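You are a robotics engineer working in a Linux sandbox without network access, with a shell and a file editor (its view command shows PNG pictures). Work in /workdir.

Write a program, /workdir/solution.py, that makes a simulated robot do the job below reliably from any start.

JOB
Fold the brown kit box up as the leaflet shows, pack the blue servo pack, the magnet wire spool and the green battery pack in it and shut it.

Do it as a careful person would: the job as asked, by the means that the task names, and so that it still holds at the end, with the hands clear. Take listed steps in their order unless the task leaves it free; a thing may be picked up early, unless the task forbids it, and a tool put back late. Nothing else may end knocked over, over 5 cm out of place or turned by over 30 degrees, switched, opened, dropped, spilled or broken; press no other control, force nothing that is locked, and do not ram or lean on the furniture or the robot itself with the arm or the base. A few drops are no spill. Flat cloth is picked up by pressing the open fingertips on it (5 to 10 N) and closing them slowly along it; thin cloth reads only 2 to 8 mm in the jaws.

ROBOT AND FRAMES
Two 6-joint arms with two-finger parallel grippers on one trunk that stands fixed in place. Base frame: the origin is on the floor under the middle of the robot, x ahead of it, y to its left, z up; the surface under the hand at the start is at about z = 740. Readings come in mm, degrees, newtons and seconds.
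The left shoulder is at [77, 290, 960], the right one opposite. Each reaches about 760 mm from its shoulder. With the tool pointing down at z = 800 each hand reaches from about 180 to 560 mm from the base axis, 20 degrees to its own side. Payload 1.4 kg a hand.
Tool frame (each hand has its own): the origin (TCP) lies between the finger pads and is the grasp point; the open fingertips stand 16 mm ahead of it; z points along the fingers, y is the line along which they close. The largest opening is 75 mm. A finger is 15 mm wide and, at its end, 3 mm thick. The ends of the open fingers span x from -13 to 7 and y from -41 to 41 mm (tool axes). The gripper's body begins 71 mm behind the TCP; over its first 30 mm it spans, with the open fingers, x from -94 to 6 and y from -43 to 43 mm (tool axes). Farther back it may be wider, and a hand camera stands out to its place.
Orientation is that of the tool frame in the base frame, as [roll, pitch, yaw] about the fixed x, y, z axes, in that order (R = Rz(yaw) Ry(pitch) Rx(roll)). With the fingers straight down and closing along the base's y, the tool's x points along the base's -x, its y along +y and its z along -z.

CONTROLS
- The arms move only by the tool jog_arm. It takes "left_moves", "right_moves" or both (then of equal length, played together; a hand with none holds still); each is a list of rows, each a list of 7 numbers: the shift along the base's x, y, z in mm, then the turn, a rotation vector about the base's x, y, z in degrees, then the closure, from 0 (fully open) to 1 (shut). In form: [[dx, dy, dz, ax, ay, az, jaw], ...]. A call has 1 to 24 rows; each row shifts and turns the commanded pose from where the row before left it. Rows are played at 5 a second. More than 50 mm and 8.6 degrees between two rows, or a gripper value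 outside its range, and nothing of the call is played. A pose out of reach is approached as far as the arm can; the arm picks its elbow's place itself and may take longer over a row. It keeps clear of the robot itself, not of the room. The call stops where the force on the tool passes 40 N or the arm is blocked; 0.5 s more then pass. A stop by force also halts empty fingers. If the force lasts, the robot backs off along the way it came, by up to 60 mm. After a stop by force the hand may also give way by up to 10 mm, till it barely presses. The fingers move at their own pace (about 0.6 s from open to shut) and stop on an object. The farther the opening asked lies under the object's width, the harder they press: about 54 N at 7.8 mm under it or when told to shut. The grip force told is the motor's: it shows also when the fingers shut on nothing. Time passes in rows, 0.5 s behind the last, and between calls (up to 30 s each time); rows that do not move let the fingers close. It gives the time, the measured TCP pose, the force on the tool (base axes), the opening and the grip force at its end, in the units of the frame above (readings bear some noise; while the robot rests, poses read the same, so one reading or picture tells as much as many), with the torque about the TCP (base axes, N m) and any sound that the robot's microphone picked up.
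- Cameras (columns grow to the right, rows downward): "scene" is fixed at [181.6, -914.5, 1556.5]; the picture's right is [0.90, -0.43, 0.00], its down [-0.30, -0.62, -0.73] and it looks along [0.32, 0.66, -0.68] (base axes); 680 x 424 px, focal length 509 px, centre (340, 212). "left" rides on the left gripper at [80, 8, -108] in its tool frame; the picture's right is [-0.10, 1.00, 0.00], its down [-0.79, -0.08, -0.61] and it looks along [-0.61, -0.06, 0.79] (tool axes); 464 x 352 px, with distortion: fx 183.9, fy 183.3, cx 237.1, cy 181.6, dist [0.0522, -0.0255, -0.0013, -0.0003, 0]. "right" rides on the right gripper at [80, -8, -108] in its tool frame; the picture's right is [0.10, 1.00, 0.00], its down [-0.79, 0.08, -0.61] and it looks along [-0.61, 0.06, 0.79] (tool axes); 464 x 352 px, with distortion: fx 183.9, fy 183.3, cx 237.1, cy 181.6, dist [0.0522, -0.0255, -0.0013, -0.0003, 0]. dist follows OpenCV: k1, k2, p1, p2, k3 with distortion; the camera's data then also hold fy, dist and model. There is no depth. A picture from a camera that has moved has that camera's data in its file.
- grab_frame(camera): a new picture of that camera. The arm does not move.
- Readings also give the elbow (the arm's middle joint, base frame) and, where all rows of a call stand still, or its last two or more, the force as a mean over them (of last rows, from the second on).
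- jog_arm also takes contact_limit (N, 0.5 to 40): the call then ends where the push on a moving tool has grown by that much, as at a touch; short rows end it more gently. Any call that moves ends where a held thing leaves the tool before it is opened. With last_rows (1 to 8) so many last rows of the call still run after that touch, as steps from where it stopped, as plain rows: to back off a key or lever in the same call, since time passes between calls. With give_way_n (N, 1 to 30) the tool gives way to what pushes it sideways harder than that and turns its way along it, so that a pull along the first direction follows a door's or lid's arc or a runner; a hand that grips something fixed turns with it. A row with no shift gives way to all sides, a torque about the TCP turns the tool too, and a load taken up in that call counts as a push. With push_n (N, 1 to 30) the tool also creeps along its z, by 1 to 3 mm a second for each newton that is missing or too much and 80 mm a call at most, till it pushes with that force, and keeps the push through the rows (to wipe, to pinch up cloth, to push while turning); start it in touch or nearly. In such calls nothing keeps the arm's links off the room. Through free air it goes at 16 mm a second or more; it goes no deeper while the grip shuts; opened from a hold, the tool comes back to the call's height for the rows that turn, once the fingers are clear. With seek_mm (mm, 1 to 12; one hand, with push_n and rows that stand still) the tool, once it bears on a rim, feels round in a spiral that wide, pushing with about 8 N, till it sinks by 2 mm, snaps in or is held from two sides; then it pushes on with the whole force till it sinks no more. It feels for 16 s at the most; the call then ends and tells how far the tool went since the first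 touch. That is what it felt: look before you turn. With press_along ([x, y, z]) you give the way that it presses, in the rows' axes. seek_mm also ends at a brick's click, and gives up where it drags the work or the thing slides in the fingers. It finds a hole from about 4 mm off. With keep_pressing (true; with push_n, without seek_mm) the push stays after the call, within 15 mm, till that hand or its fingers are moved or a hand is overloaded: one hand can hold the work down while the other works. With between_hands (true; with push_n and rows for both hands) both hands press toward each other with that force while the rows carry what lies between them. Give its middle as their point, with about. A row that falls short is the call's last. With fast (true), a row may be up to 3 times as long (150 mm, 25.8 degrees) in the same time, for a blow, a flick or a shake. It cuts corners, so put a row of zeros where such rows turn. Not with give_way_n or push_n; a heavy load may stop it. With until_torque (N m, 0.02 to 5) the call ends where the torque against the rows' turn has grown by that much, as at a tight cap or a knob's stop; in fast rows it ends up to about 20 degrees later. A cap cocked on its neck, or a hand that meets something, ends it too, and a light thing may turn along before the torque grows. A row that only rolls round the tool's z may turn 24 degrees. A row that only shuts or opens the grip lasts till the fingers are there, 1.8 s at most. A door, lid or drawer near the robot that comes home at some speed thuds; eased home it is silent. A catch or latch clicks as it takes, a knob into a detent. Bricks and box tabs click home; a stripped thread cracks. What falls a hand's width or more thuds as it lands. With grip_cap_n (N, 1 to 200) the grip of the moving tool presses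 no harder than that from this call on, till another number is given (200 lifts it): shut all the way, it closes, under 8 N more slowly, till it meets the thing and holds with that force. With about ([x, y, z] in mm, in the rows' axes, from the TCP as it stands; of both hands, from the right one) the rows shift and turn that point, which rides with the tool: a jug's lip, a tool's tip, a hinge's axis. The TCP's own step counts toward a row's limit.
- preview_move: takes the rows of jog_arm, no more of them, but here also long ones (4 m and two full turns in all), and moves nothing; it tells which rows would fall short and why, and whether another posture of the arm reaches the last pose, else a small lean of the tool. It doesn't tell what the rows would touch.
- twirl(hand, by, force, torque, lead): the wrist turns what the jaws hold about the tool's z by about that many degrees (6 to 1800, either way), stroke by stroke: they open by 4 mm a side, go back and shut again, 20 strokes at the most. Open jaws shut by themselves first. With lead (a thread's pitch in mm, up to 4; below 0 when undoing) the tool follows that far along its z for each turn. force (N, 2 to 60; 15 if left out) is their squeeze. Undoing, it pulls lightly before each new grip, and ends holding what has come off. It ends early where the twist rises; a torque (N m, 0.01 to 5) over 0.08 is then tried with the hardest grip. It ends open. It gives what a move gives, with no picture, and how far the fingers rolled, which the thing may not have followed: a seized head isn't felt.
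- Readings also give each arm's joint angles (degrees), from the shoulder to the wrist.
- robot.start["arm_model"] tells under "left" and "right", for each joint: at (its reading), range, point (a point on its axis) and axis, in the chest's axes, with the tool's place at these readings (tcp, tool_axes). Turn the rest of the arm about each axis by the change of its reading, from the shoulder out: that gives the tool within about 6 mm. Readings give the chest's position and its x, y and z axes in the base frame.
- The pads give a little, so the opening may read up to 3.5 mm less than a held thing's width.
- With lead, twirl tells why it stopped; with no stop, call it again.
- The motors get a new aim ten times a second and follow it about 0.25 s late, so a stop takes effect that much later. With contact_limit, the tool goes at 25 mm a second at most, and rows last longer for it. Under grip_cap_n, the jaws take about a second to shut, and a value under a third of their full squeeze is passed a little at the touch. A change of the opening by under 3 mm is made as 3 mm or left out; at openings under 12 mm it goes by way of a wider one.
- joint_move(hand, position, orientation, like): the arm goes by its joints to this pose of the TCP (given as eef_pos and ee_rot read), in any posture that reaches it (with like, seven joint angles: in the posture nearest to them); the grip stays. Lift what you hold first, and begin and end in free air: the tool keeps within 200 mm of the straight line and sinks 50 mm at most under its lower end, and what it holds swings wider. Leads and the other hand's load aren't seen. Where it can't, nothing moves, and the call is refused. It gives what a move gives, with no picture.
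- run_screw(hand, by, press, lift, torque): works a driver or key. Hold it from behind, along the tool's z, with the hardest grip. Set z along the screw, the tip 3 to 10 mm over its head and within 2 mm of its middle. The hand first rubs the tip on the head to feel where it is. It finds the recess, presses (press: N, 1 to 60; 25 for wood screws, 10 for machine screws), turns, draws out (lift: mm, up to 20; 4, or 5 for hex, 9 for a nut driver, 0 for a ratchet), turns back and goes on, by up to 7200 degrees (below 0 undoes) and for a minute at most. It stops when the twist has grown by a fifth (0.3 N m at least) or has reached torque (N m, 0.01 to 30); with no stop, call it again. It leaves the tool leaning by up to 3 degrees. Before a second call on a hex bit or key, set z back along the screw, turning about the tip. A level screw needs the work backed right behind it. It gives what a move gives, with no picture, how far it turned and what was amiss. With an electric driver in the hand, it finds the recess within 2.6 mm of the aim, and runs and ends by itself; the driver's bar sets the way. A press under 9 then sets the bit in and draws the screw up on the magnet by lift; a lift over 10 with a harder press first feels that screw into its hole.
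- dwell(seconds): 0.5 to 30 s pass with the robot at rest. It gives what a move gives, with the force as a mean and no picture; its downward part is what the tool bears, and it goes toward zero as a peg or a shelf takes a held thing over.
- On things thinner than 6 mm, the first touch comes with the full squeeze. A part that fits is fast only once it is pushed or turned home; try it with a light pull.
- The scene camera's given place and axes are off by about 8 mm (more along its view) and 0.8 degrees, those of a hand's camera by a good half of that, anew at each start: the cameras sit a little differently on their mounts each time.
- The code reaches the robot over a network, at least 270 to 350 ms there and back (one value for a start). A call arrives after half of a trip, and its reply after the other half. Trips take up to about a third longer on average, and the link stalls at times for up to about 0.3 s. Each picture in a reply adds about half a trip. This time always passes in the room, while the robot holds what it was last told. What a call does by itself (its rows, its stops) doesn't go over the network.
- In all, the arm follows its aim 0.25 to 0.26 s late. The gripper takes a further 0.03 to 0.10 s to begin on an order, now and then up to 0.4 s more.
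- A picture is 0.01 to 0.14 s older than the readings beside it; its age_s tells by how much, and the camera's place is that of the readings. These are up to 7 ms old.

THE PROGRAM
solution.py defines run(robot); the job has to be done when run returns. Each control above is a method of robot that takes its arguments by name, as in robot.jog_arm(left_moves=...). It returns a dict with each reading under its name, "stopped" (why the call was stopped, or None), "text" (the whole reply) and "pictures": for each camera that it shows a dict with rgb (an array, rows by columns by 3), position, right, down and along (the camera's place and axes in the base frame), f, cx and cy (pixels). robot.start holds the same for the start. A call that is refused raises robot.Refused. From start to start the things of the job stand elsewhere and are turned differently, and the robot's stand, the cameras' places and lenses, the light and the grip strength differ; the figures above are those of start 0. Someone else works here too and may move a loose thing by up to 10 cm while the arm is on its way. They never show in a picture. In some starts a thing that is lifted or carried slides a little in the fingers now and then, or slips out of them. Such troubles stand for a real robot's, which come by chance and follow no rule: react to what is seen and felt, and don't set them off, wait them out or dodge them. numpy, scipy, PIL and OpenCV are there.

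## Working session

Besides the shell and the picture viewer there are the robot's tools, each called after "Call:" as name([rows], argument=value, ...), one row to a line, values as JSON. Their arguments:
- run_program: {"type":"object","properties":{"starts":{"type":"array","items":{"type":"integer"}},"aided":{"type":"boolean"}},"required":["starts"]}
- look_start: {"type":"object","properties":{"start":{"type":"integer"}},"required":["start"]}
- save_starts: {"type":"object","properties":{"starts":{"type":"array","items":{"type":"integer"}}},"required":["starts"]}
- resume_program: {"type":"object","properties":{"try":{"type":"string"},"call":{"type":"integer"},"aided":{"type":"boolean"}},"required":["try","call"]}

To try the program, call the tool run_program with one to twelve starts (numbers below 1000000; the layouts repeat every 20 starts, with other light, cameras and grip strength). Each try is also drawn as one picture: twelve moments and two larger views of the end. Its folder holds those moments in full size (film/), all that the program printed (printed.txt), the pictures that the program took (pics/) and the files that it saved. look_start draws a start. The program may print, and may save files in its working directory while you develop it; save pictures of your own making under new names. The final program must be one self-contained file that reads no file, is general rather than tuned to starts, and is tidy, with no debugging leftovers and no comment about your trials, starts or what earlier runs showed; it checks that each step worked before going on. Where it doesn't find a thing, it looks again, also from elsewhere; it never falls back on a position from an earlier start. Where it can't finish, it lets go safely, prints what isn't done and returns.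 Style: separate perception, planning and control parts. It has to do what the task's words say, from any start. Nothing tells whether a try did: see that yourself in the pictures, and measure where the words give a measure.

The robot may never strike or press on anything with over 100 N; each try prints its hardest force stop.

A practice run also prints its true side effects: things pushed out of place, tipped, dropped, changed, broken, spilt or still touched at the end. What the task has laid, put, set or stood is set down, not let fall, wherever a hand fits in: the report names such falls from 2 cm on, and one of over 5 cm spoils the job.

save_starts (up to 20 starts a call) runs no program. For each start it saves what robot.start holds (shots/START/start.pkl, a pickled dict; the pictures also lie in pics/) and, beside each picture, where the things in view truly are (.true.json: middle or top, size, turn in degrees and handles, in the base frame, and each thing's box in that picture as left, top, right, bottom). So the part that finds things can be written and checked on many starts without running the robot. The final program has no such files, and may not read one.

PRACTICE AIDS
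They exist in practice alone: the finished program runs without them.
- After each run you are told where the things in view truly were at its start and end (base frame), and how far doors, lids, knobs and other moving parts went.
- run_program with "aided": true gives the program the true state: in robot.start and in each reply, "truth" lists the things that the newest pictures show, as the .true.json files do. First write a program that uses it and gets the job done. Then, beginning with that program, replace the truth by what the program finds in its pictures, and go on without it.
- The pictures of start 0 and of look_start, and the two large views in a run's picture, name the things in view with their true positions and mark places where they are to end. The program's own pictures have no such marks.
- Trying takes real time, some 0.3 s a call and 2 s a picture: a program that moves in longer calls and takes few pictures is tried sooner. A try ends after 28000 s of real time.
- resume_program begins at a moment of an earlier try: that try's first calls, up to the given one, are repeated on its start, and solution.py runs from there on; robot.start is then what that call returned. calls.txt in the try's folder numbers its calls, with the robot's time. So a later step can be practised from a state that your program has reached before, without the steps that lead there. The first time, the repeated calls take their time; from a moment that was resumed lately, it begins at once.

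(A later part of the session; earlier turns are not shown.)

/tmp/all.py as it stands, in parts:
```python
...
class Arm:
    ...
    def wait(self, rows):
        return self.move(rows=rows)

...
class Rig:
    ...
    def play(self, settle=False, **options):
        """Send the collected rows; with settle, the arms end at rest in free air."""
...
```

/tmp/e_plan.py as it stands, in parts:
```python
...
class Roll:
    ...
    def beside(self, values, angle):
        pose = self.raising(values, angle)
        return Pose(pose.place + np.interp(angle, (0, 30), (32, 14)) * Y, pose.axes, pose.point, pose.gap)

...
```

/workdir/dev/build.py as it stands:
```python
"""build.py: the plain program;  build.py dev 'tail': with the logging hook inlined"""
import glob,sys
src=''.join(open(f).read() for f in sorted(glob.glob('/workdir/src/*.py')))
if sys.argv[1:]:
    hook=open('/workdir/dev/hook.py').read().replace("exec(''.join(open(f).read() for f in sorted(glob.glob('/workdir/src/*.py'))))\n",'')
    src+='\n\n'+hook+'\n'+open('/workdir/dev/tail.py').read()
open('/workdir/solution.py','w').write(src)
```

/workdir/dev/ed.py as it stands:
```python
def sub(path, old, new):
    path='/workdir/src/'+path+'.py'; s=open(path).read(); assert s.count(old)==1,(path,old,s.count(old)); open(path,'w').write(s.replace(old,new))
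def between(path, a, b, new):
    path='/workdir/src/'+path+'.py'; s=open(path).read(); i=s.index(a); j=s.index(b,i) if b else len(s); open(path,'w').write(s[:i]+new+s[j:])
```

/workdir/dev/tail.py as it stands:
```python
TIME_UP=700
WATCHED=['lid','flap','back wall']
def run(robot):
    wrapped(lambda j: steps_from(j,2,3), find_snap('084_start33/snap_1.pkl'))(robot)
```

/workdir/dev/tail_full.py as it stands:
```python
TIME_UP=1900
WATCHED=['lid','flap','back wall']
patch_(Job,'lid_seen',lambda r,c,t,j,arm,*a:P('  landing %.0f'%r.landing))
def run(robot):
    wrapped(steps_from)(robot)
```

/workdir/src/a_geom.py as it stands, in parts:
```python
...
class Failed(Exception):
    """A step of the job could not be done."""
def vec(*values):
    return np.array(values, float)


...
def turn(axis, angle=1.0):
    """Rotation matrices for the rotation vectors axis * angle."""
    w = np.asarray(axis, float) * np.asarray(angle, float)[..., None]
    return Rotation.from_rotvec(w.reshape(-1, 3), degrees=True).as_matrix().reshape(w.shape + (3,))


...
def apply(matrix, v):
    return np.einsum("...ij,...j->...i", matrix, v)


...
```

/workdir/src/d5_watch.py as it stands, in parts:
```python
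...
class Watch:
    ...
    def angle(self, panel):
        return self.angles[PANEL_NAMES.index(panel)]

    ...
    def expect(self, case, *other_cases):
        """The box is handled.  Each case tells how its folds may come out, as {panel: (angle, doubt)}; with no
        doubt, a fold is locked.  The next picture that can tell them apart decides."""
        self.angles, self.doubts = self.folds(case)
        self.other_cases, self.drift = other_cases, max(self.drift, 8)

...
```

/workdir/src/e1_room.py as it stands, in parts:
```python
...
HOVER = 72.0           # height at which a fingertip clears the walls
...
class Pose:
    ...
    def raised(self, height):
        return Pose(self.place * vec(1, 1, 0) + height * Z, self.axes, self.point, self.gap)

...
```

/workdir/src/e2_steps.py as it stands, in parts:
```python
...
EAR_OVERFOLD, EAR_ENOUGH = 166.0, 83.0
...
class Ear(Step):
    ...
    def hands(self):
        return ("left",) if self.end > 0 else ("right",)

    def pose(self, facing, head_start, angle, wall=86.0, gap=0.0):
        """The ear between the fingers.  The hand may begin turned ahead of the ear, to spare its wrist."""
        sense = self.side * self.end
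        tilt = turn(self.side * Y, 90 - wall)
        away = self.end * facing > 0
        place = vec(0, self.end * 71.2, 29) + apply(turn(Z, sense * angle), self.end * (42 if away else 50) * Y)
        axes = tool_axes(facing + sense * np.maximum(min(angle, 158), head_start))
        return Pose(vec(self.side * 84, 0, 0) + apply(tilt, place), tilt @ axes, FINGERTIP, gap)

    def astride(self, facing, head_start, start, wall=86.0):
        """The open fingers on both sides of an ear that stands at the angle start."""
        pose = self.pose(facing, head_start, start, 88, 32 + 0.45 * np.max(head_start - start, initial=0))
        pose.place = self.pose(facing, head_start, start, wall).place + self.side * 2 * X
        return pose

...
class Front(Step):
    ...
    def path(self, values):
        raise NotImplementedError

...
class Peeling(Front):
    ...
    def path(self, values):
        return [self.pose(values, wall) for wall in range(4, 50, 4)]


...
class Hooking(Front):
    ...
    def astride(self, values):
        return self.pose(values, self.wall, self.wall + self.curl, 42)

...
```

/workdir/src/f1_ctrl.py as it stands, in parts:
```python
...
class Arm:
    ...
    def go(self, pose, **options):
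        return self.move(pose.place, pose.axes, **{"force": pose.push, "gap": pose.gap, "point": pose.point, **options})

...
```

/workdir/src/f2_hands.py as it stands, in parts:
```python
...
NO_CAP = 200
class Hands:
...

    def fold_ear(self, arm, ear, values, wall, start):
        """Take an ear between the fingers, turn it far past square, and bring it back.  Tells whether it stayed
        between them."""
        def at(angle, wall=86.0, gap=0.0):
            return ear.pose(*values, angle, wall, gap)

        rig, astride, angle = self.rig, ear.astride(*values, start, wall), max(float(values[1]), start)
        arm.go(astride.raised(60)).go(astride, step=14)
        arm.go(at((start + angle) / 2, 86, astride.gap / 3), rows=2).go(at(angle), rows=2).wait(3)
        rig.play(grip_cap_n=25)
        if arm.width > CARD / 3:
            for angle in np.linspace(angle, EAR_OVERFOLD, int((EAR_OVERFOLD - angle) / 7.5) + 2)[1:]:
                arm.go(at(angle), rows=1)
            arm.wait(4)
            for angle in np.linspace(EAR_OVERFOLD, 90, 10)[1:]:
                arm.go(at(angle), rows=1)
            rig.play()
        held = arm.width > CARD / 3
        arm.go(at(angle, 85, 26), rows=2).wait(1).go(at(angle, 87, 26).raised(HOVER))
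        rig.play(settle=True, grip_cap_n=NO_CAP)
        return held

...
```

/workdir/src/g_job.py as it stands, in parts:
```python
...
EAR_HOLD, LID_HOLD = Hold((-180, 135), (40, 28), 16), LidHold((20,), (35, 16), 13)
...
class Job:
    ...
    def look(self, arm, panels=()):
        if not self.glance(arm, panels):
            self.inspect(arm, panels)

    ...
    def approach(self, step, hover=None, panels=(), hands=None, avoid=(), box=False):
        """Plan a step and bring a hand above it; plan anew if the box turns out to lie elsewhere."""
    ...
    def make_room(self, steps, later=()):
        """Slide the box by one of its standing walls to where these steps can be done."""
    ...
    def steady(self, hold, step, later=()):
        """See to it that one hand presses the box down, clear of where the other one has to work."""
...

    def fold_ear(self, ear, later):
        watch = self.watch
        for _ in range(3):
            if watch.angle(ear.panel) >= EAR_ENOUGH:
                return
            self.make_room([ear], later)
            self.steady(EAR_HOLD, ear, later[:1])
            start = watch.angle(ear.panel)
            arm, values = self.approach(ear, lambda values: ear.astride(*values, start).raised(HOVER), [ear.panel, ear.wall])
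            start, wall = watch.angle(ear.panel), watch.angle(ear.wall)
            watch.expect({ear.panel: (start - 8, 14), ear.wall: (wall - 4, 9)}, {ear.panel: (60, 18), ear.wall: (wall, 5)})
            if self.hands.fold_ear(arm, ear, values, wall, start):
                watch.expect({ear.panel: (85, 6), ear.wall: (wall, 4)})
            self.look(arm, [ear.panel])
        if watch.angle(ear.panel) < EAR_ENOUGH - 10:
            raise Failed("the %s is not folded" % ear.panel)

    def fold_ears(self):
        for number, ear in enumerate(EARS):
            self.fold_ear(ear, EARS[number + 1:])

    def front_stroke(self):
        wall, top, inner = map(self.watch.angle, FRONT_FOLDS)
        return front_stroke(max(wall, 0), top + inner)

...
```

View /workdir/view/a.png

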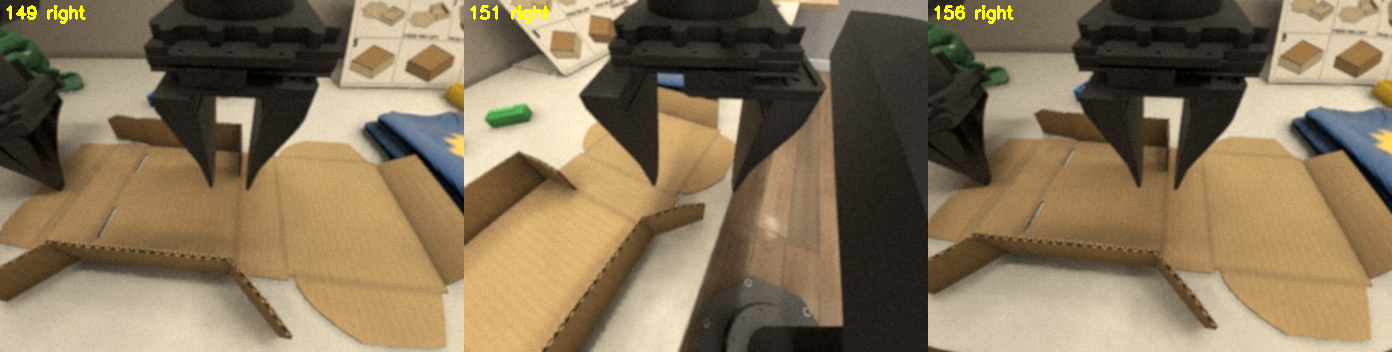

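```bash
cd /workdir; cat > /tmp/e2.py <<'EOF'
exec(open('/workdir/dev/ed.py').read())
sub('e2_steps','''    def pose(self, facing, head_start, angle, wall=86.0, gap=0.0):''','''    def pose(self, facing, head_start, angle, wall=86.0, gap=0.0, radius=None):''')
sub('e2_steps','''        away = self.end * facing > 0
        place = vec(0, self.end * 71.2, 29) + apply(turn(Z, sense * angle), self.end * (42 if away else 50) * Y)
''','''        radius = radius or (42 if self.end * facing > 0 else 50)
        place = vec(0, self.end * 71.2, 29) + apply(turn(Z, sense * angle), self.end * radius * Y)
''')
sub('f2_hands','''    def fold_ear(self, arm, ear, values, wall, start):''','''    def straighten_ear(self, arm, ear, values, wall, start):
        """Push an ear that is splayed outward back in, with the shut fingers."""
        beside, *path = [ear.pose(*values, angle, wall, 0, 36) for angle in (*np.arange(start - 34, 36, 9), 20, 0, -20)]
        arm.go(beside.raised(HOVER)).wait(2).go(beside, step=14)
        for pose in path:
            arm.go(pose)
        arm.go(path[-1].raised(HOVER))
        self.rig.play(settle=True, grip_cap_n=NO_CAP)

    def fold_ear(self, arm, ear, values, wall, start):''')
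between('g_job','''    def fold_ear(self, ear, later):''','''    def fold_ears(self):''','''    def fold_ear(self, ear, later):
        watch, missed = self.watch, False
        for _ in range(6):
            if watch.angle(ear.panel) >= EAR_ENOUGH:
                return
            self.make_room([ear], later)
            self.steady(EAR_HOLD, ear, later[:1])
            start = watch.angle(ear.panel)
            arm, values = self.approach(ear, lambda values: ear.astride(*values, start).raised(HOVER), [ear.panel, ear.wall])
            start, wall = watch.angle(ear.panel), watch.angle(ear.wall)
            if start < 0 and (missed or values[1] - start > 60):
                watch.expect({ear.panel: (0, 18), ear.wall: (wall, 5)})
                self.hands.straighten_ear(arm, ear, values, wall, start)
                missed = False
            else:
                watch.expect({ear.panel: (start - 8, 14), ear.wall: (wall - 4, 9)}, {ear.panel: (60, 18), ear.wall: (wall, 5)})
                missed = not self.hands.fold_ear(arm, ear, values, wall, start)
                if not missed:
                    watch.expect({ear.panel: (85, 6), ear.wall: (wall, 4)})
            self.look(arm, [ear.panel])
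        if watch.angle(ear.panel) < EAR_ENOUGH - 10:
            raise Failed("the %s is not folded" % ear.panel)

''')
EOF
python /tmp/e2.py; grep -n "def fold_ears" -B3 -A3 src/g_job.py; cat dev/ed.py; python dev/build.py dev
```

```text
260-        if watch.angle(ear.panel) < EAR_ENOUGH - 10:
261-            raise Failed("the %s is not folded" % ear.panel)
262-
263:    def fold_ears(self):
264-        for number, ear in enumerate(EARS):
265-            self.fold_ear(ear, EARS[number + 1:])
266-
def sub(path, old, new):
    path='/workdir/src/'+path+'.py'; s=open(path).read(); assert s.count(old)==1,(path,old,s.count(old)); open(path,'w').write(s.replace(old,new))
def between(path, a, b, new):
    path='/workdir/src/'+path+'.py'; s=open(path).read(); i=s.index(a); j=s.index(b,i) if b else len(s); open(path,'w').write(s[:i]+new+s[j:])
```

Call:
resume_program(try="084_start33", call=119, aided=true)

```text
start 33: the program ran to its end; ended at 468 s after 70 calls; force stops 0; side effects: none; picture: runs/086_start33/film.png
truly, at the start (base frame, mm): brown kit box middle [409.0, 85.0, 741.0], turned 178.0 degrees; blue servo pack middle [617.0, 92.0, 752.0], turned 72.0 degrees; brown kit box inside top [409.0, 84.0, 743.0], turned 178.0 degrees; magnet wire spool middle [667.0, -18.0, 751.0], turned 49.0 degrees; green battery pack middle [644.0, -118.0, 751.0], turned -139.0 degrees; brown kit box right lid wing middle [305.0, -107.0, 741.0], turned to 0.0 degrees (shut 90.0, open 0.0); brown kit box lid middle [403.0, -108.0, 741.0], turned to 0.0 degrees (shut 90.0, open 0.0); brown kit box right front ear middle [304.0, 190.0, 741.0], turned to -0.0 degrees (shut 90.0, open 0.0); brown kit box right side middle [301.0, 89.0, 741.0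], turned to -0.0 degrees (shut 90.0, open 0.0); brown kit box lid flap middle [400.0, -197.0, 741.0], turned to 0.0 degrees (shut 90.0, open 0.0); brown kit box right back ear middle [298.0, -10.0, 741.0], turned to 0.0 degrees (shut 90.0, open 0.0); brown kit box back wall middle [406.0, -14.0, 741.0], turned to -0.0 degrees (shut 90.0, open 0.0); brown kit box front wall middle [413.0, 185.0, 741.0], turned to -0.0 degrees (shut 90.0, open 0.0); brown kit box wall top middle [414.0, 213.0, 741.0], turned to -0.0 degrees (shut 90.0, open 0.0); brown kit box inner wall middle [415.0, 240.0, 741.0], turned to 0.0 degrees (shut 90.0, open 0.0); brown kit box left lid wing middle [501.0, -114.0, 741.0], turned to 0.0 degrees (shut 90.0, open 0.0)
truly, at the end (base frame, mm): brown kit box middle [398.0, 30.0, 742.0], turned 175.0 degrees; blue servo pack middle [617.0, 92.0, 752.0], turned 72.0 degrees; brown kit box inside top [398.0, 29.0, 743.0], turned 175.0 degrees; magnet wire spool middle [667.0, -18.0, 751.0], turned 49.0 degrees; green battery pack middle [644.0, -118.0, 751.0], turned -139.0 degrees; red t-shirt middle [395.0, 401.0, 775.0], its own corners (two of the hem, then the upper outer ends) [[350.0, 396.0, 743.0], [390.0, 389.0, 741.0], [442.0, 330.0, 741.0], [375.0, 503.0, 741.0]], the middle of its top edge [449.0, 416.0, 747.0], 20% lying open; brown kit box lid flap middle [372.0, -243.0, 758.0], turned to 53.4 degrees (shut 90.0, open 0.0); folded blue t-shirt middle [446.0, -353.0, 771.0], turned -89.0 degrees; folded blue t-shirt middle [449.0, -346.0, 750.0], turned -91.0 degrees; brown kit box right lid wing middle [281.0, -156.0, 742.0], turned to 0.3 degrees (shut 90.0, open 0.0); brown kit box inner wall middle [413.0, 184.0, 742.0],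 turned to 0.5 degrees (shut 90.0, open 0.0); brown kit box lid middle [379.0, -162.0, 741.0], turned to 0.1 degrees (shut 90.0, open 0.0); brown kit box right front ear middle [349.0, 109.0, 768.0], turned to 85.3 degrees (shut 90.0, open 0.0); brown kit box wall top middle [410.0, 157.0, 742.0], turned to -0.2 degrees (shut 90.0, open 0.0); blue tray middle [379.0, -570.0, 757.0], turned -90.0 degrees; brown kit box front wall middle [407.0, 129.0, 742.0], turned to 0.5 degrees (shut 90.0, open 0.0)
truly, parts that move: brown kit box right lid wing turns from 90 (shut) to 0 (open) degrees: 0 at the start, 0 to 0.3 on the way, 0.3 at the end; brown kit box lid turns from 90 (shut) to 0 (open) degrees: 0 at the start, -0.1 to 1.6 on the way, 0.1 at the end; brown kit box right front ear turns from 90 (shut) to 0 (open) degrees: -0 at the start, -42.1 to 156.5 on the way, 85.3 at the end; brown kit box right side turns from 90 (shut) to 0 (open) degrees: -0 at the start, -0 to 93.3 on the way, 86.2 at the end; brown kit box lid flap turns from 90 (shut) to 0 (open) degrees: 0 at the start, 0 to 53.5 on the way, 53.4 at the end; brown kit box right back ear turns from 90 (shut) to 0 (open) degrees: 0 at the start, -42.1 to 156.2 on the way, 85.1 at the end; brown kit box back wall turns from 90 (shut) to 0 (open) degrees: -0 at the start, -1.6 to 0.4 on the way, -0.1 at the end; brown kit box front wall turns from 90 (shut) to 0 (open) degrees: -0 at the start, -3.8 to 0.6 on the way, 0.5 at the end
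```

```bash
cd /workdir; cut -c1-200 runs/086_start33/out.txt | tail -42
```

```text
snap /workdir/runs/084_start33/snap_1.pkl 0.40447213595503345 ['stopped', 'text', 'time_s', 'left_eef_pos', 'left_ee_rot', 'left_contact_force', 'left_ft_torque', 'left_gripper_width', 'left_finger_fo
119/276 station (421,114,22) -> (398,33,-5) -97>18 3s
121/282  see l m0.89/74 (426,112,22) z+2 T(419,112,22) nfe 1/-42(5) nbe 6/-42(5)
121/282 TOW  l ['near side', (102.0), 0] -0 0 room 24
125/293  see l m0.88/73 (401,32,-4) z+7 T(396,30,-5) ns 100/88(2) nfe 0/-42(5) nbe 7/-42(4)
127/301  see l m0.93/88 (406,34,-4) z+1 T(396,30,-5) ns 100/88(2) nfe 0/-42(2) nbe 7(4)
127/301 PRESS_DOWN  l 135 -8 10 20 -3 7 room 24
130/308  see r m0.70/63 (404,30,-5) z-0 T(396,30,-5) ns 100/88(2) nfe 0/-42(2) nbe 6(4)
130/308 FOLD_EAR far back ear r 90 0 room 7 87 -13
135/325  see r m0.98/82 (403,33,-4) z+1 T(396,30,-5) fbe 83/84(2) nfe 0/-42(2) nbe 6/-42(4)
137/330  see r m0.91/69 (407,36,-4) z+1 T(396,30,-5) ns 100/88(2) nfe 0/-42(2) nbe 3/-42(2)
137/330 FOLD_EAR near back ear r -90 23 room 24 100 3
142/346  see r m0.86/138 (407,34,-5) z+2 T(396,30,-5) ns 87/88(2) nfe 2/-42(2) nbe -42/-42(2)
144/351  see r m1.00/83 (406,38,-4) z+1 T(396,30,-5) nfe 2/-42(2)
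144/351 STRAIGHTEN_EAR near back ear r -90 23 room 24 88 -42
147/360  see r m1.00/85 (407,37,-4) z+1 T(396,30,-5) ns 92/92(2) nfe 2/-42(2) nbe 1/5(2)
149/363  see r m0.99/75 (408,35,-5) z+1 T(396,30,-5) nfe 2/-42(2)
149/363 FOLD_EAR near back ear r -90 23 room 24 92 2
154/378  see r m0.85/134 (407,35,-4) z+2 T(396,30,-5) nfe 3/-42(2) nbe 85/85(2)
158/388  see r m0.99/117 (406,33,-4) z+0 T(396,30,-5) 
158/388 PRESS_DOWN  r -180 -2 1 4 -1 -1 room 24
161/396  see l m0.71/73 (407,34,-4) z+2 T(396,30,-5) 
161/396 FOLD_EAR far front ear l -90 0 room 24 86 -13
166/411  see l m0.97/64 (406,33,-5) z+2 T(398,30,-5) ffe 84/84(2)
168/416  see l m0.91/52 (407,35,-5) z+1 T(398,30,-5) nfe 3/-42(2)
168/416 FOLD_EAR near front ear l 90 0 room 24 89 3
171/423  see l m0.99/72 (407,34,-5) z+2 T(398,30,-5) ns 85(2) nfe -41/-42(2)
174/428  see l m1.00/60 (406,33,-5) z+2 T(398,30,-5) 
174/428 STRAIGHTEN_EAR near front ear l 90 0 room 24 86 -41
177/438  see l m0.99/76 (407,33,-5) z+3 T(398,30,-5) ns 92/92(2) nfe 3/5(2)
180/443  see l m0.99/72 (406,34,-5) z+2 T(398,30,-5) 
180/443 FOLD_EAR near front ear l 90 0 room 24 92 3
185/459  see l m0.98/97 (408,33,-5) z+2 T(398,30,-5) nfe 84/85(2)
187/464 == snapshot 2
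189/468 end flap=53 nfe=85 cpu 23
```

```bash
cd /workdir; cp dev/tail_full.py dev/tail.py; cat src/a_geom.py src/b_kin.py src/d3_calib.py src/d4_table.py; cat dev/build.py
```

```text
"""Fold the kit box, pack the three parts in it and shut it.

Units are mm, degrees and newtons.  The box frame has its origin on the table under the middle of the box's
floor; its x points to the far side wall and its y to the front (the wall that is rolled over).
"""
import re
from contextlib import suppress
from dataclasses import dataclass, field
from functools import reduce

import cv2
import numpy as np
from scipy.optimize import least_squares
from scipy.spatial.transform import Rotation

# =====================================================================================================
# Geometry
# =====================================================================================================

TABLE_Z = 740.0
X, Y, Z = np.eye(3)
ZERO = np.zeros(3)
DOWN = np.diag([-1.0, 1.0, -1.0])


class Failed(Exception):
    """A step of the job could not be done."""


def vec(*values):
    return np.array(values, float)


def cos(angle):
    return np.cos(np.radians(angle))


def sin(angle):
    return np.sin(np.radians(angle))


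def wrap(angle, period=360.0):
    return (angle + period / 2) % period - period / 2


def norm(v):
    return np.linalg.norm(v, axis=-1)


def heading(v):
    return np.degrees(np.arctan2(v[..., 1], v[..., 0]))


def turn(axis, angle=1.0):
    """Rotation matrices for the rotation vectors axis * angle."""
    w = np.asarray(axis, float) * np.asarray(angle, float)[..., None]
    return Rotation.from_rotvec(w.reshape(-1, 3), degrees=True).as_matrix().reshape(w.shape + (3,))


def turn_of(matrix):
    return Rotation.from_matrix(matrix).as_rotvec(degrees=True)


def apply(matrix, v):
    return np.einsum("...ij,...j->...i", matrix, v)


def scaled(v, share):
    return np.asarray(share)[..., None] * v


def ramp(value, low, high):
    return np.clip((value - low) / (high - low), 0, 1)


def tool_axes(yaw, tilt=ZERO):
    """Fingers down and turned by yaw, then the hand's top leant along the level vector tilt by its length."""
    return turn(np.cross(Z, tilt)) @ turn(Z, yaw) @ DOWN


@dataclass
class Frame:
    """A level frame, or a stack of them, given in the base frame."""
    origin: np.ndarray
    yaw: float

    @property
    def axes(self):
        return turn(Z, self.yaw)

    def to_base(self, p):
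        return self.origin + apply(self.axes, p)

    def from_base(self, p):
        return apply(turn(Z, -self.yaw), p - self.origin)

    def carrying(self, local):
        """A frame that is given in this one, in the base frame."""
        return Frame(self.to_base(local.origin), self.yaw + local.yaw)

    def relative(self, other):
        return Frame(self.from_base(other.origin), other.yaw - self.yaw)

    def toward(self, other, share):
        return Frame(self.origin + scaled(other.origin - self.origin, share), self.yaw + share * wrap(other.yaw - self.yaw))

    def apart(self, other):
        """About how far the box's panels lie from where they would be in the other frame."""
        return norm((other.origin - self.origin)[..., :2]) + 2 * abs(wrap(other.yaw - self.yaw))


BASE = Frame(vec(0, 0, TABLE_Z), 0.0)


def search(merit, low, high, count, rounds=4):
    """The best values within bounds and their merit, by sampling ever more narrowly."""
    random = np.random.default_rng(0)
    values = random.uniform(low, high, (2 * count, len(low)))
    for _ in range(rounds):
        merits = merit(values)
        best = values[np.argsort(-merits)[:count // 8]]
        near = best[random.integers(len(best) // 2, size=count)] + random.normal(size=(count, len(low))) * 0.7 * best.std(0)
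        values = np.vstack([best, np.clip(near, low, high)])
    return best[0], merits.max()

# =====================================================================================================
# The arms: kinematics, compliance and the room they take up.  All of it works on stacks of poses.
# =====================================================================================================

HANDS = ("left", "right")
SHOULDER = {"left": vec(60, 300, 960), "right": vec(60, -300, 960)}
WRIST_TO_TCP = vec(44, 0, 166.25)
UPPER_ARM, FOREARM, WRIST_LINK = vec(0, 0, 264), vec(-60, 0, 245), vec(0, 0, 74)
JOINT_LOW, JOINT_HIGH = vec(-140, -88, 2, -88, -88, -118), vec(140, 118, 175, 88, 88, 118)
JOINT_STIFFNESS = vec(76, 76, 76, 13, 13, 10)       # N m / rad
JOINT_FRICTION = vec(0.25, 1.2, 0.8, 0.9, 0.55, 0.5)  # lag in degrees
FINGERTIP, HEEL = vec(4, 0, 16), vec(-93, 0, -60)
FULL_GAP = 75.0
SHELF_FRONT, SHELF_BOTTOM, SHELF_TOP = 160.0, 792.0, 864.0

# Balls that outline an arm: link (0 tool, 1 and 2 wrist, 3 forearm, 4 upper arm), centre in its axes, radius.
BALL_PAIRS = [(0, -5, 40, 29, 6), (0, 6, 51, -29, 6), (0, 1, 60, -66, 5), (0, -54, 55, -28, 3), (0, -95, 14, -101, 3),
              (0, -52, 63, -76, 3), (0, -91, 59, -59, 5), (0, -21, 30, -23, 6), (2, -84, 20, -4, 12),
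              (2, -9, 19, -71, 29), (3, -15, 27, -12, 21), (3, 63, 21, -242, 37), (3, 15, 42, -215, 40)]
BALL_SINGLES = [(0, -16, 7, -115, 17), (0, -44, -2, -92, 10), (0, 95, 2, -125, 10), (0, 39, -4, -127, 4),
                (0, 90, -4, -107, 4), (0, -89, 8, -62, 8), (1, -3, 1, 12, 30), (1, -4, -1, -15, 29), (2, 11, 0, 32, 21),
                (2, -68, 0, 11, 29), (2, -67, -1, -21, 31), (2, 0, 0, -58, 46), (2, -39, 0, -29, 31),
                (3, -13, 1, 6, 32), (3, -2, 0, -32, 43), (3, 0, 0, -89, 35), (3, 0, 0, -135, 32), (3, 0, 0, -185, 30),
                (4, 3, 0, -54, 45), (4, 2, 1, -110, 36)]
BALLS = np.vstack([BALL_PAIRS, np.multiply(BALL_PAIRS, [1, 1, -1, 1, 1]), BALL_SINGLES]).astype(float)
BEHIND_FINGERS = (BALLS[:, 0] > 0) | (BALLS[:, 3] < -50)
BALL_REACH = (BALLS[:, 4:] + BALLS[:, 4]).astype(np.float32)


class Chain:
    """The kinematics of one arm.  q are joint angles as the motors read them; the true ones differ by offsets."""

    def __init__(self, hand, offsets=0.0):
        self.hand, self.shoulder, self.offsets = hand, SHOULDER[hand], offsets

    def joints(self, position, axes):
        return self.solve(position, axes)[0]

    def solve(self, position, axes):
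        """Joint angles for TCP poses, and roughly how many mm are left to the end of the arm's range.  That ends short of
        the straight arm, where the joints' friction reads as a great force."""
        wrist = position - apply(axes, WRIST_TO_TCP) - self.shoulder
        swing = heading(wrist)
        m = turn(Z, -swing) @ axes
        pitch = np.degrees(np.arctan2(m[..., 0, 2], m[..., 2, 2])) % 360
        r = norm(wrist[..., :2]) - 20 - WRIST_LINK[2] * sin(pitch)
        z = wrist[..., 2] - WRIST_LINK[2] * cos(pitch)
        upper, fore = norm(UPPER_ARM), norm(FOREARM)
        bend = np.arccos(np.clip((r * r + z * z - upper ** 2 - fore ** 2) / (2 * upper * fore), -1, 1))
        lift = np.degrees(np.arctan2(r, z) - np.arctan2(fore * np.sin(bend), upper + fore * np.cos(bend)))
        elbow = np.degrees(bend + np.arctan2(-FOREARM[0], FOREARM[2]))
        q = np.stack([swing, lift, elbow, pitch - lift - elbow, -np.degrees(np.arcsin(np.clip(m[..., 1, 2], -1, 1))),
                      np.degrees(np.arctan2(m[..., 1, 0], m[..., 1, 1]))], -1) - self.offsets
        stretch = np.interp(upper + fore - np.hypot(r, z), (-500, 0, 8, 24, 500), (-500, -16, -10, 14, 500))
        return q, np.minimum(stretch, joint_room(q))

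    def links(self, q):
        """Places and axes of the six joints' links, from the shoulder out."""
        q = q + self.offsets
        axes = [turn(Z, q[..., 0])]
        for axis, k in ((Y, 1), (Y, 2), (Y, 3), (X, 4), (Z, 5)):
            axes.append(axes[-1] @ turn(axis, q[..., k]))
        places = [self.shoulder + 0 * q[..., :3]]
        for link, offset in zip(axes, (20 * X, UPPER_ARM, FOREARM, WRIST_LINK, ZERO)):
            places.append(places[-1] + apply(link, offset))
        return places, axes

    def tcp(self, q):
        places, axes = self.links(q)
        return places[5] + apply(axes[5], WRIST_TO_TCP), axes[5]

    def deflection(self, q, point, force, torque=ZERO):
        """How far the joints' aim has to lie beyond q for the hand to push with this force at this place."""
        places, axes = self.links(q)
        torques = [np.sum(link[..., k] * (np.cross(point - place, force) + torque), -1)
                   for place, link, k in zip(places, axes, (2, 1, 1, 1, 0, 2))]
        return np.degrees(np.stack(torques, -1) / 1000 / JOINT_STIFFNESS)

    def balls(self, q):
        places, axes = self.links(q)
        origins = np.stack([places[5] + apply(axes[5], WRIST_TO_TCP), places[4], places[4], places[3], places[2]], -2)
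        link = BALLS[:, 0].astype(int)
        return origins[..., link, :] + apply(np.stack(axes[:0:-1], -3)[..., link, :, :], BALLS[:, 1:4])


def joint_room(q):
    return 2 * np.minimum(q - JOINT_LOW, JOINT_HIGH - q).min(-1)


def read_pose(reading, hand):
    return vec(*reading[hand + "_eef_pos"]), Rotation.from_euler("xyz", reading[hand + "_ee_rot"], degrees=True).as_matrix()


def room_to_shelf(centres):
    ahead = np.maximum(centres[..., 0] - SHELF_FRONT, -20)
    beside = np.maximum(centres[..., 2] - SHELF_TOP, SHELF_BOTTOM - centres[..., 2])
    gap = np.where(beside > 0, np.hypot(np.maximum(ahead, 0), beside), np.maximum(ahead, beside))
    return (gap - BALLS[:, 4]).min(-1)


def room_between(a, b):
    """Between the balls of two arms; their last centimetre counts threefold."""
    a, b = ((centres - SHOULDER["left"]).astype(np.float32) for centres in (a, b))
    square = (a * a).sum(-1)[..., :, None] + (b * b).sum(-1)[..., None, :] - 2 * a @ np.swapaxes(b, -1, -2)
    gap = (np.sqrt(np.abs(square)) - BALL_REACH).min((-1, -2))
    return np.minimum(gap - 8, 3 * (gap - 10))


# =====================================================================================================
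# Perception: where the hands and their cameras truly are
# =====================================================================================================

APEXES = vec((5, -39, 16), (5, 39, 16))    # the points of the open fingers, in the tool frame


class HandCamera:
    """A hand's camera: its mount as the robot states it, and mount and arm as they were measured."""

    def __init__(self, hand, start):
        position, axes = read_pose(start, hand)
        eye = Picture(start["pictures"][hand]).eye
        self.hand, self.chain = hand, Chain(hand)
        self.stated = self.mount = Eye(axes.T @ (eye.place - position), axes.T @ eye.axes)

    def joints(self, picture):
        return Chain(self.hand).joints(*picture.eye.carrier(self.stated))

    def tool(self, picture):
        return self.chain.tcp(self.joints(picture))

    def eye(self, picture):
        return self.mount.on(*self.tool(picture))

    def adjust(self, values):
        self.chain.offsets, self.mount = values[:6], self.stated.moved(values[6:], self.stated.place)

    def find_apexes(self, pictures):
        """The open fingers' points in the picture: the fingers are what stays dark in all pictures."""
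        bright = np.max([picture.rgb.mean(-1) for picture in pictures], 0)
        found = []
        for pixel in pictures[0].project(self.stated, APEXES):
            steps = np.stack(np.meshgrid(np.arange(-22, 22, 0.25), np.arange(-20, 30, 0.25)), -1)
            patch = sample(bright, pixel + steps)
            dark = patch < (np.percentile(patch[-60:], 15) + np.percentile(patch[:40], 30)) / 2
            count, labels = cv2.connectedComponents(dark.astype(np.uint8))
            finger = np.bincount(labels[-8:].ravel(), minlength=count + 1)[1:].argmax() + 1
            found.append(pixel + steps[labels == finger][:120].mean(0) - vec(0, 1.2))
        return np.array(found)


def calibrate(frame, views):
    """Fit the joint offsets and camera mounts to sightings of the resting blank.  views maps each camera to
    its pictures and their sightings.  Gives the blank's frame and how badly the sightings disagree."""
    apexes = {camera: camera.find_apexes([picture for picture, _ in seen]) for camera, seen in views.items()}
    usual = np.r_[60, 60, 20, np.tile([2.5] * 6 + [4] * 3 + [0.4] * 3, len(views))]
    goods = [(camera, camera.joints(picture), sighting) for camera, seen in views.items() for picture, sighting in seen if sighting.good]
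    plays = [np.c_[0.6 * sighting.play, pose_play(sighting.eye, 0, 0, 1.5, 0.4)] for _, _, sighting in goods]
    scales = [np.linalg.inv(np.linalg.cholesky(play @ play.T)) for play in plays]

    def adjust(values):
        for camera, own in zip(views, values[3:].reshape(-1, 12)):
            camera.adjust(own)
        return Frame(frame.origin + vec(*values[:2], 0), frame.yaw + values[2])

    def misfits(values):
        box = adjust(values * usual)
        eyes = [camera.mount.on(*camera.chain.tcp(q)).from_base(box) for camera, q, _ in goods]
        twists = [scale @ sighting.eye.twist_to(eye) for eye, scale, (_, _, sighting) in zip(eyes, scales, goods)]
        tips = [(seen[0][0].project(camera.mount, APEXES) - apexes[camera]).ravel() / 0.5 for camera, seen in views.items()]
        return np.concatenate(twists + tips + [values])

    fit = least_squares(misfits, 0 * usual, loss="soft_l1", f_scale=2)
    return adjust(fit.x * usual), np.sqrt(np.mean(fit.fun ** 2))


# =====================================================================================================
# Perception: the parts, and what else stands on the table
# =====================================================================================================

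CELL = 4.0
CELLS = np.stack(np.meshgrid(np.arange(80, 860, CELL), np.arange(-600, 600, CELL), [TABLE_Z]), -1)[:, :, 0]
CLUTTER_HEIGHT = 65.0
PART_FOUND, PART_GLIMPSED = 0.55, 0.25    # a part that lies flat fits at least so well; a tilted one, between the two


def find_part(picture, eye, part, near=None, clear=1.0):
    """The frame of the part's likeliest place in a picture, or near a frame, and how well it fits there (1 at best).
    clear tells which pixels have nothing in front of the part."""
    way, low, high = part.hue
    colour = (ramp(picture.hue @ way, low, high) * ramp(np.abs(picture.hue @ vec(way[1], -way[0])), 0.45, 0.3)).astype(np.float32)
    height, (places, normals), clear = part.size[2], part.outline(), picture.clear * clear
    level = (near or BASE).origin[2] * Z

    def merit(values):
        def at(image, points):
            return sample(image, picture.project(eye, points))

        spin, centre = turn(Z, values[:, 2])[:, None], (values * vec(1, 1, 0) + level)[:, None]
        foot, out = centre + apply(spin, places), apply(spin, normals)
        faces = ((eye.place - foot) * out).sum(-1) > 0
        rim = foot - part.bevel * out + scaled(Z, np.where(faces, 1, height - part.bevel))
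        seen = at(clear, rim)
        if part.round:
            top = foot + height * Z
            band = (at(colour, foot - 2 * out + 7 * Z) - at(colour, foot + 3 * out)) * faces
            hub = np.tanh((at(picture.light, top - 12 * out) - at(picture.light, centre + height * Z)) / 0.7)
            fit = 0.7 * band + 0.45 * hub + 0.2 * (at(picture.table, top - 3 * out) - at(colour, top - 3 * out))
        else:
            fit = sum(at(colour, rim - margin * out) - at(colour, rim + margin * out) for margin in (2, 5)) / 2
        return (fit * seen).sum(-1) / np.maximum(seen.sum(-1), 0.7 * len(places))

    if near:
        starts = [np.r_[near.origin[:2], near.yaw]]
    else:
        coloured = sample(colour, picture.project(eye, CELLS + height / 2 * Z)) > 0.5
        _, _, stats, centres = cv2.connectedComponentsWithStats(coloured.astype(np.uint8))
        starts = [CELLS[0, 0] * vec(1, 1, 0) + CELL * vec(*centre, 0) for centre, area in zip(centres, stats[:, 4] * CELL ** 2) if 100 < area < 9000]
    span = vec(28, 28, 30 if near else 100)
    (x, y, yaw), fit = max((search(merit, start - span, start + span, 320, 6) for start in starts), key=lambda find: find[1], default=(ZERO, 0.0))
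    return Frame(vec(x, y, 0) + level, yaw), fit


def clear_of_box(picture, eye, angles):
    """The pixels in which no panel stands between a camera (in the box frame) and the inside of the box."""
    shape, clear = Shape(angles), np.ones(picture.light.shape, np.float32)
    pixels = picture.project(eye, shape.rim_points()).astype(np.int32)
    for number in panel_numbers("front wall", "far side", "near side", "far back ear", "near back ear"):
        if (eye.place - shape.origins[number]) @ shape.axes[number, :, 2] < 0:
            cv2.fillConvexPoly(clear, cv2.convexHull(pixels[RIMS.panel == number]), 0)
    return cv2.erode(clear, np.ones((7, 7)))


def patch(points, margin=0):
    """The cells that the hull of some points covers."""
    mask = np.zeros(CELLS.shape[:2], np.uint8)
    corners = np.round((points - CELLS[0, 0])[:, :2] / CELL).astype(np.int32)
    cv2.fillConvexPoly(mask, cv2.convexHull(corners), 1)
    return cv2.dilate(mask, disc(margin)) > 0


def disc(radius):
    return cv2.getStructuringElement(cv2.MORPH_ELLIPSE, (2 * round(radius / CELL) + 1,) * 2)


class Slab:
    """Something that stands on some cells of the table, or hangs over them, up to a height.  Reaching into thin
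    walls counts double, as it can't go deep."""

    def __init__(self, cells, top, bottom=-999.0, thin=False):
        outside, inside = (cv2.distanceTransform(mask.astype(np.uint8), cv2.DIST_L2, 5) for mask in (~cells, cells))
        self.distance = np.minimum(CELL * (outside - inside + cells - 0.5) * (1 + thin * cells), 999).astype(np.float32)
        self.top, self.bottom = TABLE_Z + top, TABLE_Z + bottom

    def room(self, points):
        beside = sample(self.distance - 99, (points - CELLS[0, 0])[..., :2] / CELL) + 99
        above = np.maximum(points[..., 2] - self.top, self.bottom - points[..., 2])
        return np.hypot(np.maximum(beside, 0), np.maximum(above, 0)) + np.minimum(np.maximum(beside, above), 0)


def box_slabs(frame, angles, panels=ALL_PANELS):
    """The standing panels, in layers."""
    points = Shape(angles).rim_points()
    slabs = []
    for low, high in zip((12, 60, 90, 120, 150), (60, 90, 120, 150, 300)):
        layers = [points[(RIMS.panel == number) & (points[:, 2] > low)] for number in panels]
        layers = [layer for layer in layers if len(layer)]
        if layers:
            top = min(np.vstack(layers)[:, 2].max(), high)
            slabs.append(Slab(np.any([patch(frame.to_base(layer), 4) for layer in layers], 0), top, thin=low < 50))
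    return slabs


def find_clutter(views, frame, parts):
    """All cells but those of the free stretch of table round the blank.  views are pictures with their eyes."""
    blank = Shape(np.zeros(len(PANELS))).rim_points()
    blank = np.any([patch(frame.to_base(blank[RIMS.panel == number]), 8) for number in ALL_PANELS], 0)
    free = [blank] + [patch(place.origin[None], 56) for place in parts]
    for picture, eye in views:
        steep = norm(CELLS - eye.place) < 2.6 * (eye.place[2] - TABLE_Z)
        free.append(steep & (sample(picture.table * picture.clear, picture.project(eye, CELLS)) > 0.6))
    free = cv2.morphologyEx(np.any(free, 0).astype(np.uint8), cv2.MORPH_CLOSE, disc(4))
    labels = cv2.connectedComponents(cv2.morphologyEx(free, cv2.MORPH_OPEN, disc(20)))[1]
    return Slab(labels != np.bincount(labels[blank]).argmax(), CLUTTER_HEIGHT)
"""build.py: the plain program;  build.py dev 'tail': with the logging hook inlined"""
import glob,sys
src=''.join(open(f).read() for f in sorted(glob.glob('/workdir/src/*.py')))
if sys.argv[1:]:
    hook=open('/workdir/dev/hook.py').read().replace("exec(''.join(open(f).read() for f in sorted(glob.glob('/workdir/src/*.py'))))\n",'')
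    src+='\n\n'+hook+'\n'+open('/workdir/dev/tail.py').read()
open('/workdir/solution.py','w').write(src)
```

```bash
cd /workdir; python dev/build.py dev; (timeout 280 python dev/dry.py "[12]" 2>&1 | tail -3 | cut -c1-600); grep -c . /tmp/dry/12/out.txt; grep "FAILED\|ABORT\|CRASH\|snapshot" /tmp/dry/12/out.txt | tr '\n' ';'; python dev/rp.py 084 30 492 499 | cut -c1-200
```

```text
12 (358,119,-9) 4>18 | (356,62,0) 1>24 | (348,58,-16) -14>14 | (378,93,-7) -12>23 | (301,119,26) -42>19 | (295,-38,5) -18>24 | PICK_UP green battery pack r [0, 0] 1 3 0 1 -1 -2 room 6 32 | SET_DOWN  r [0, 0] 1 3 0 1 -1 -2 room 6 | end  cpu 49  t=378/1028
112
22/46 == snapshot 0;94/252 == snapshot 1;127/363 == snapshot 2;188/517 == snapshot 3;291/794 == snapshot 4;315/876 == snapshot 5;324/899 == snapshot 6;345/950 == snapshot 7;357/986 == snapshot 8;376/1025 == snapshot 9;493 r n6 [296 -196 38][270 -129 39] z[36 14] w72/72 G0 F[-1 -0 2] (355,25,7)  
494 r n8 [294 -199 5][268 -131 5] z[36 14] w72/72 G0 F[-0 1 5] (355,25,7)  
495 r n7 [283 -169 5][283 -169 5] z[37 13] w0/0 G0 F[-2 -0 3] (355,25,7)  
496 r n9 [295 -201 72][270 -134 72] z[36 13] w72/72 G0 F[1 1 -2] (355,25,7)  
497 r n10 [259 -207 72][240 -137 72] z[45 11] w72/72 G0 F[1 0 2] (355,25,7)  
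499 r n9 [235 -177 70][190 -122 70] z[23 19] w72/72 G0 F[-7 -1 0] (355,25,7)  
```

```bash
cd /workdir; ls; wc -l src/*.py solution.py; diff dev/tail.py dev/tail_full.py && echo same; ls runs | tail -5
```

```text
dev
o
old
pics
runs
shots
solution.py
src
start0
t.py
view
   124 src/a_geom.py
   107 src/b_kin.py
   157 src/c_box.py
   107 src/d1_sight.py
   186 src/d2_fit.py
    67 src/d3_calib.py
   110 src/d4_table.py
   173 src/d5_watch.py
   211 src/e1_room.py
   517 src/e2_steps.py
   230 src/f1_ctrl.py
   297 src/f2_hands.py
   507 src/g_job.py
  2926 solution.py
  5719 total
same
084_start34
084_start36
084_start37
085_start33
086_start33
```

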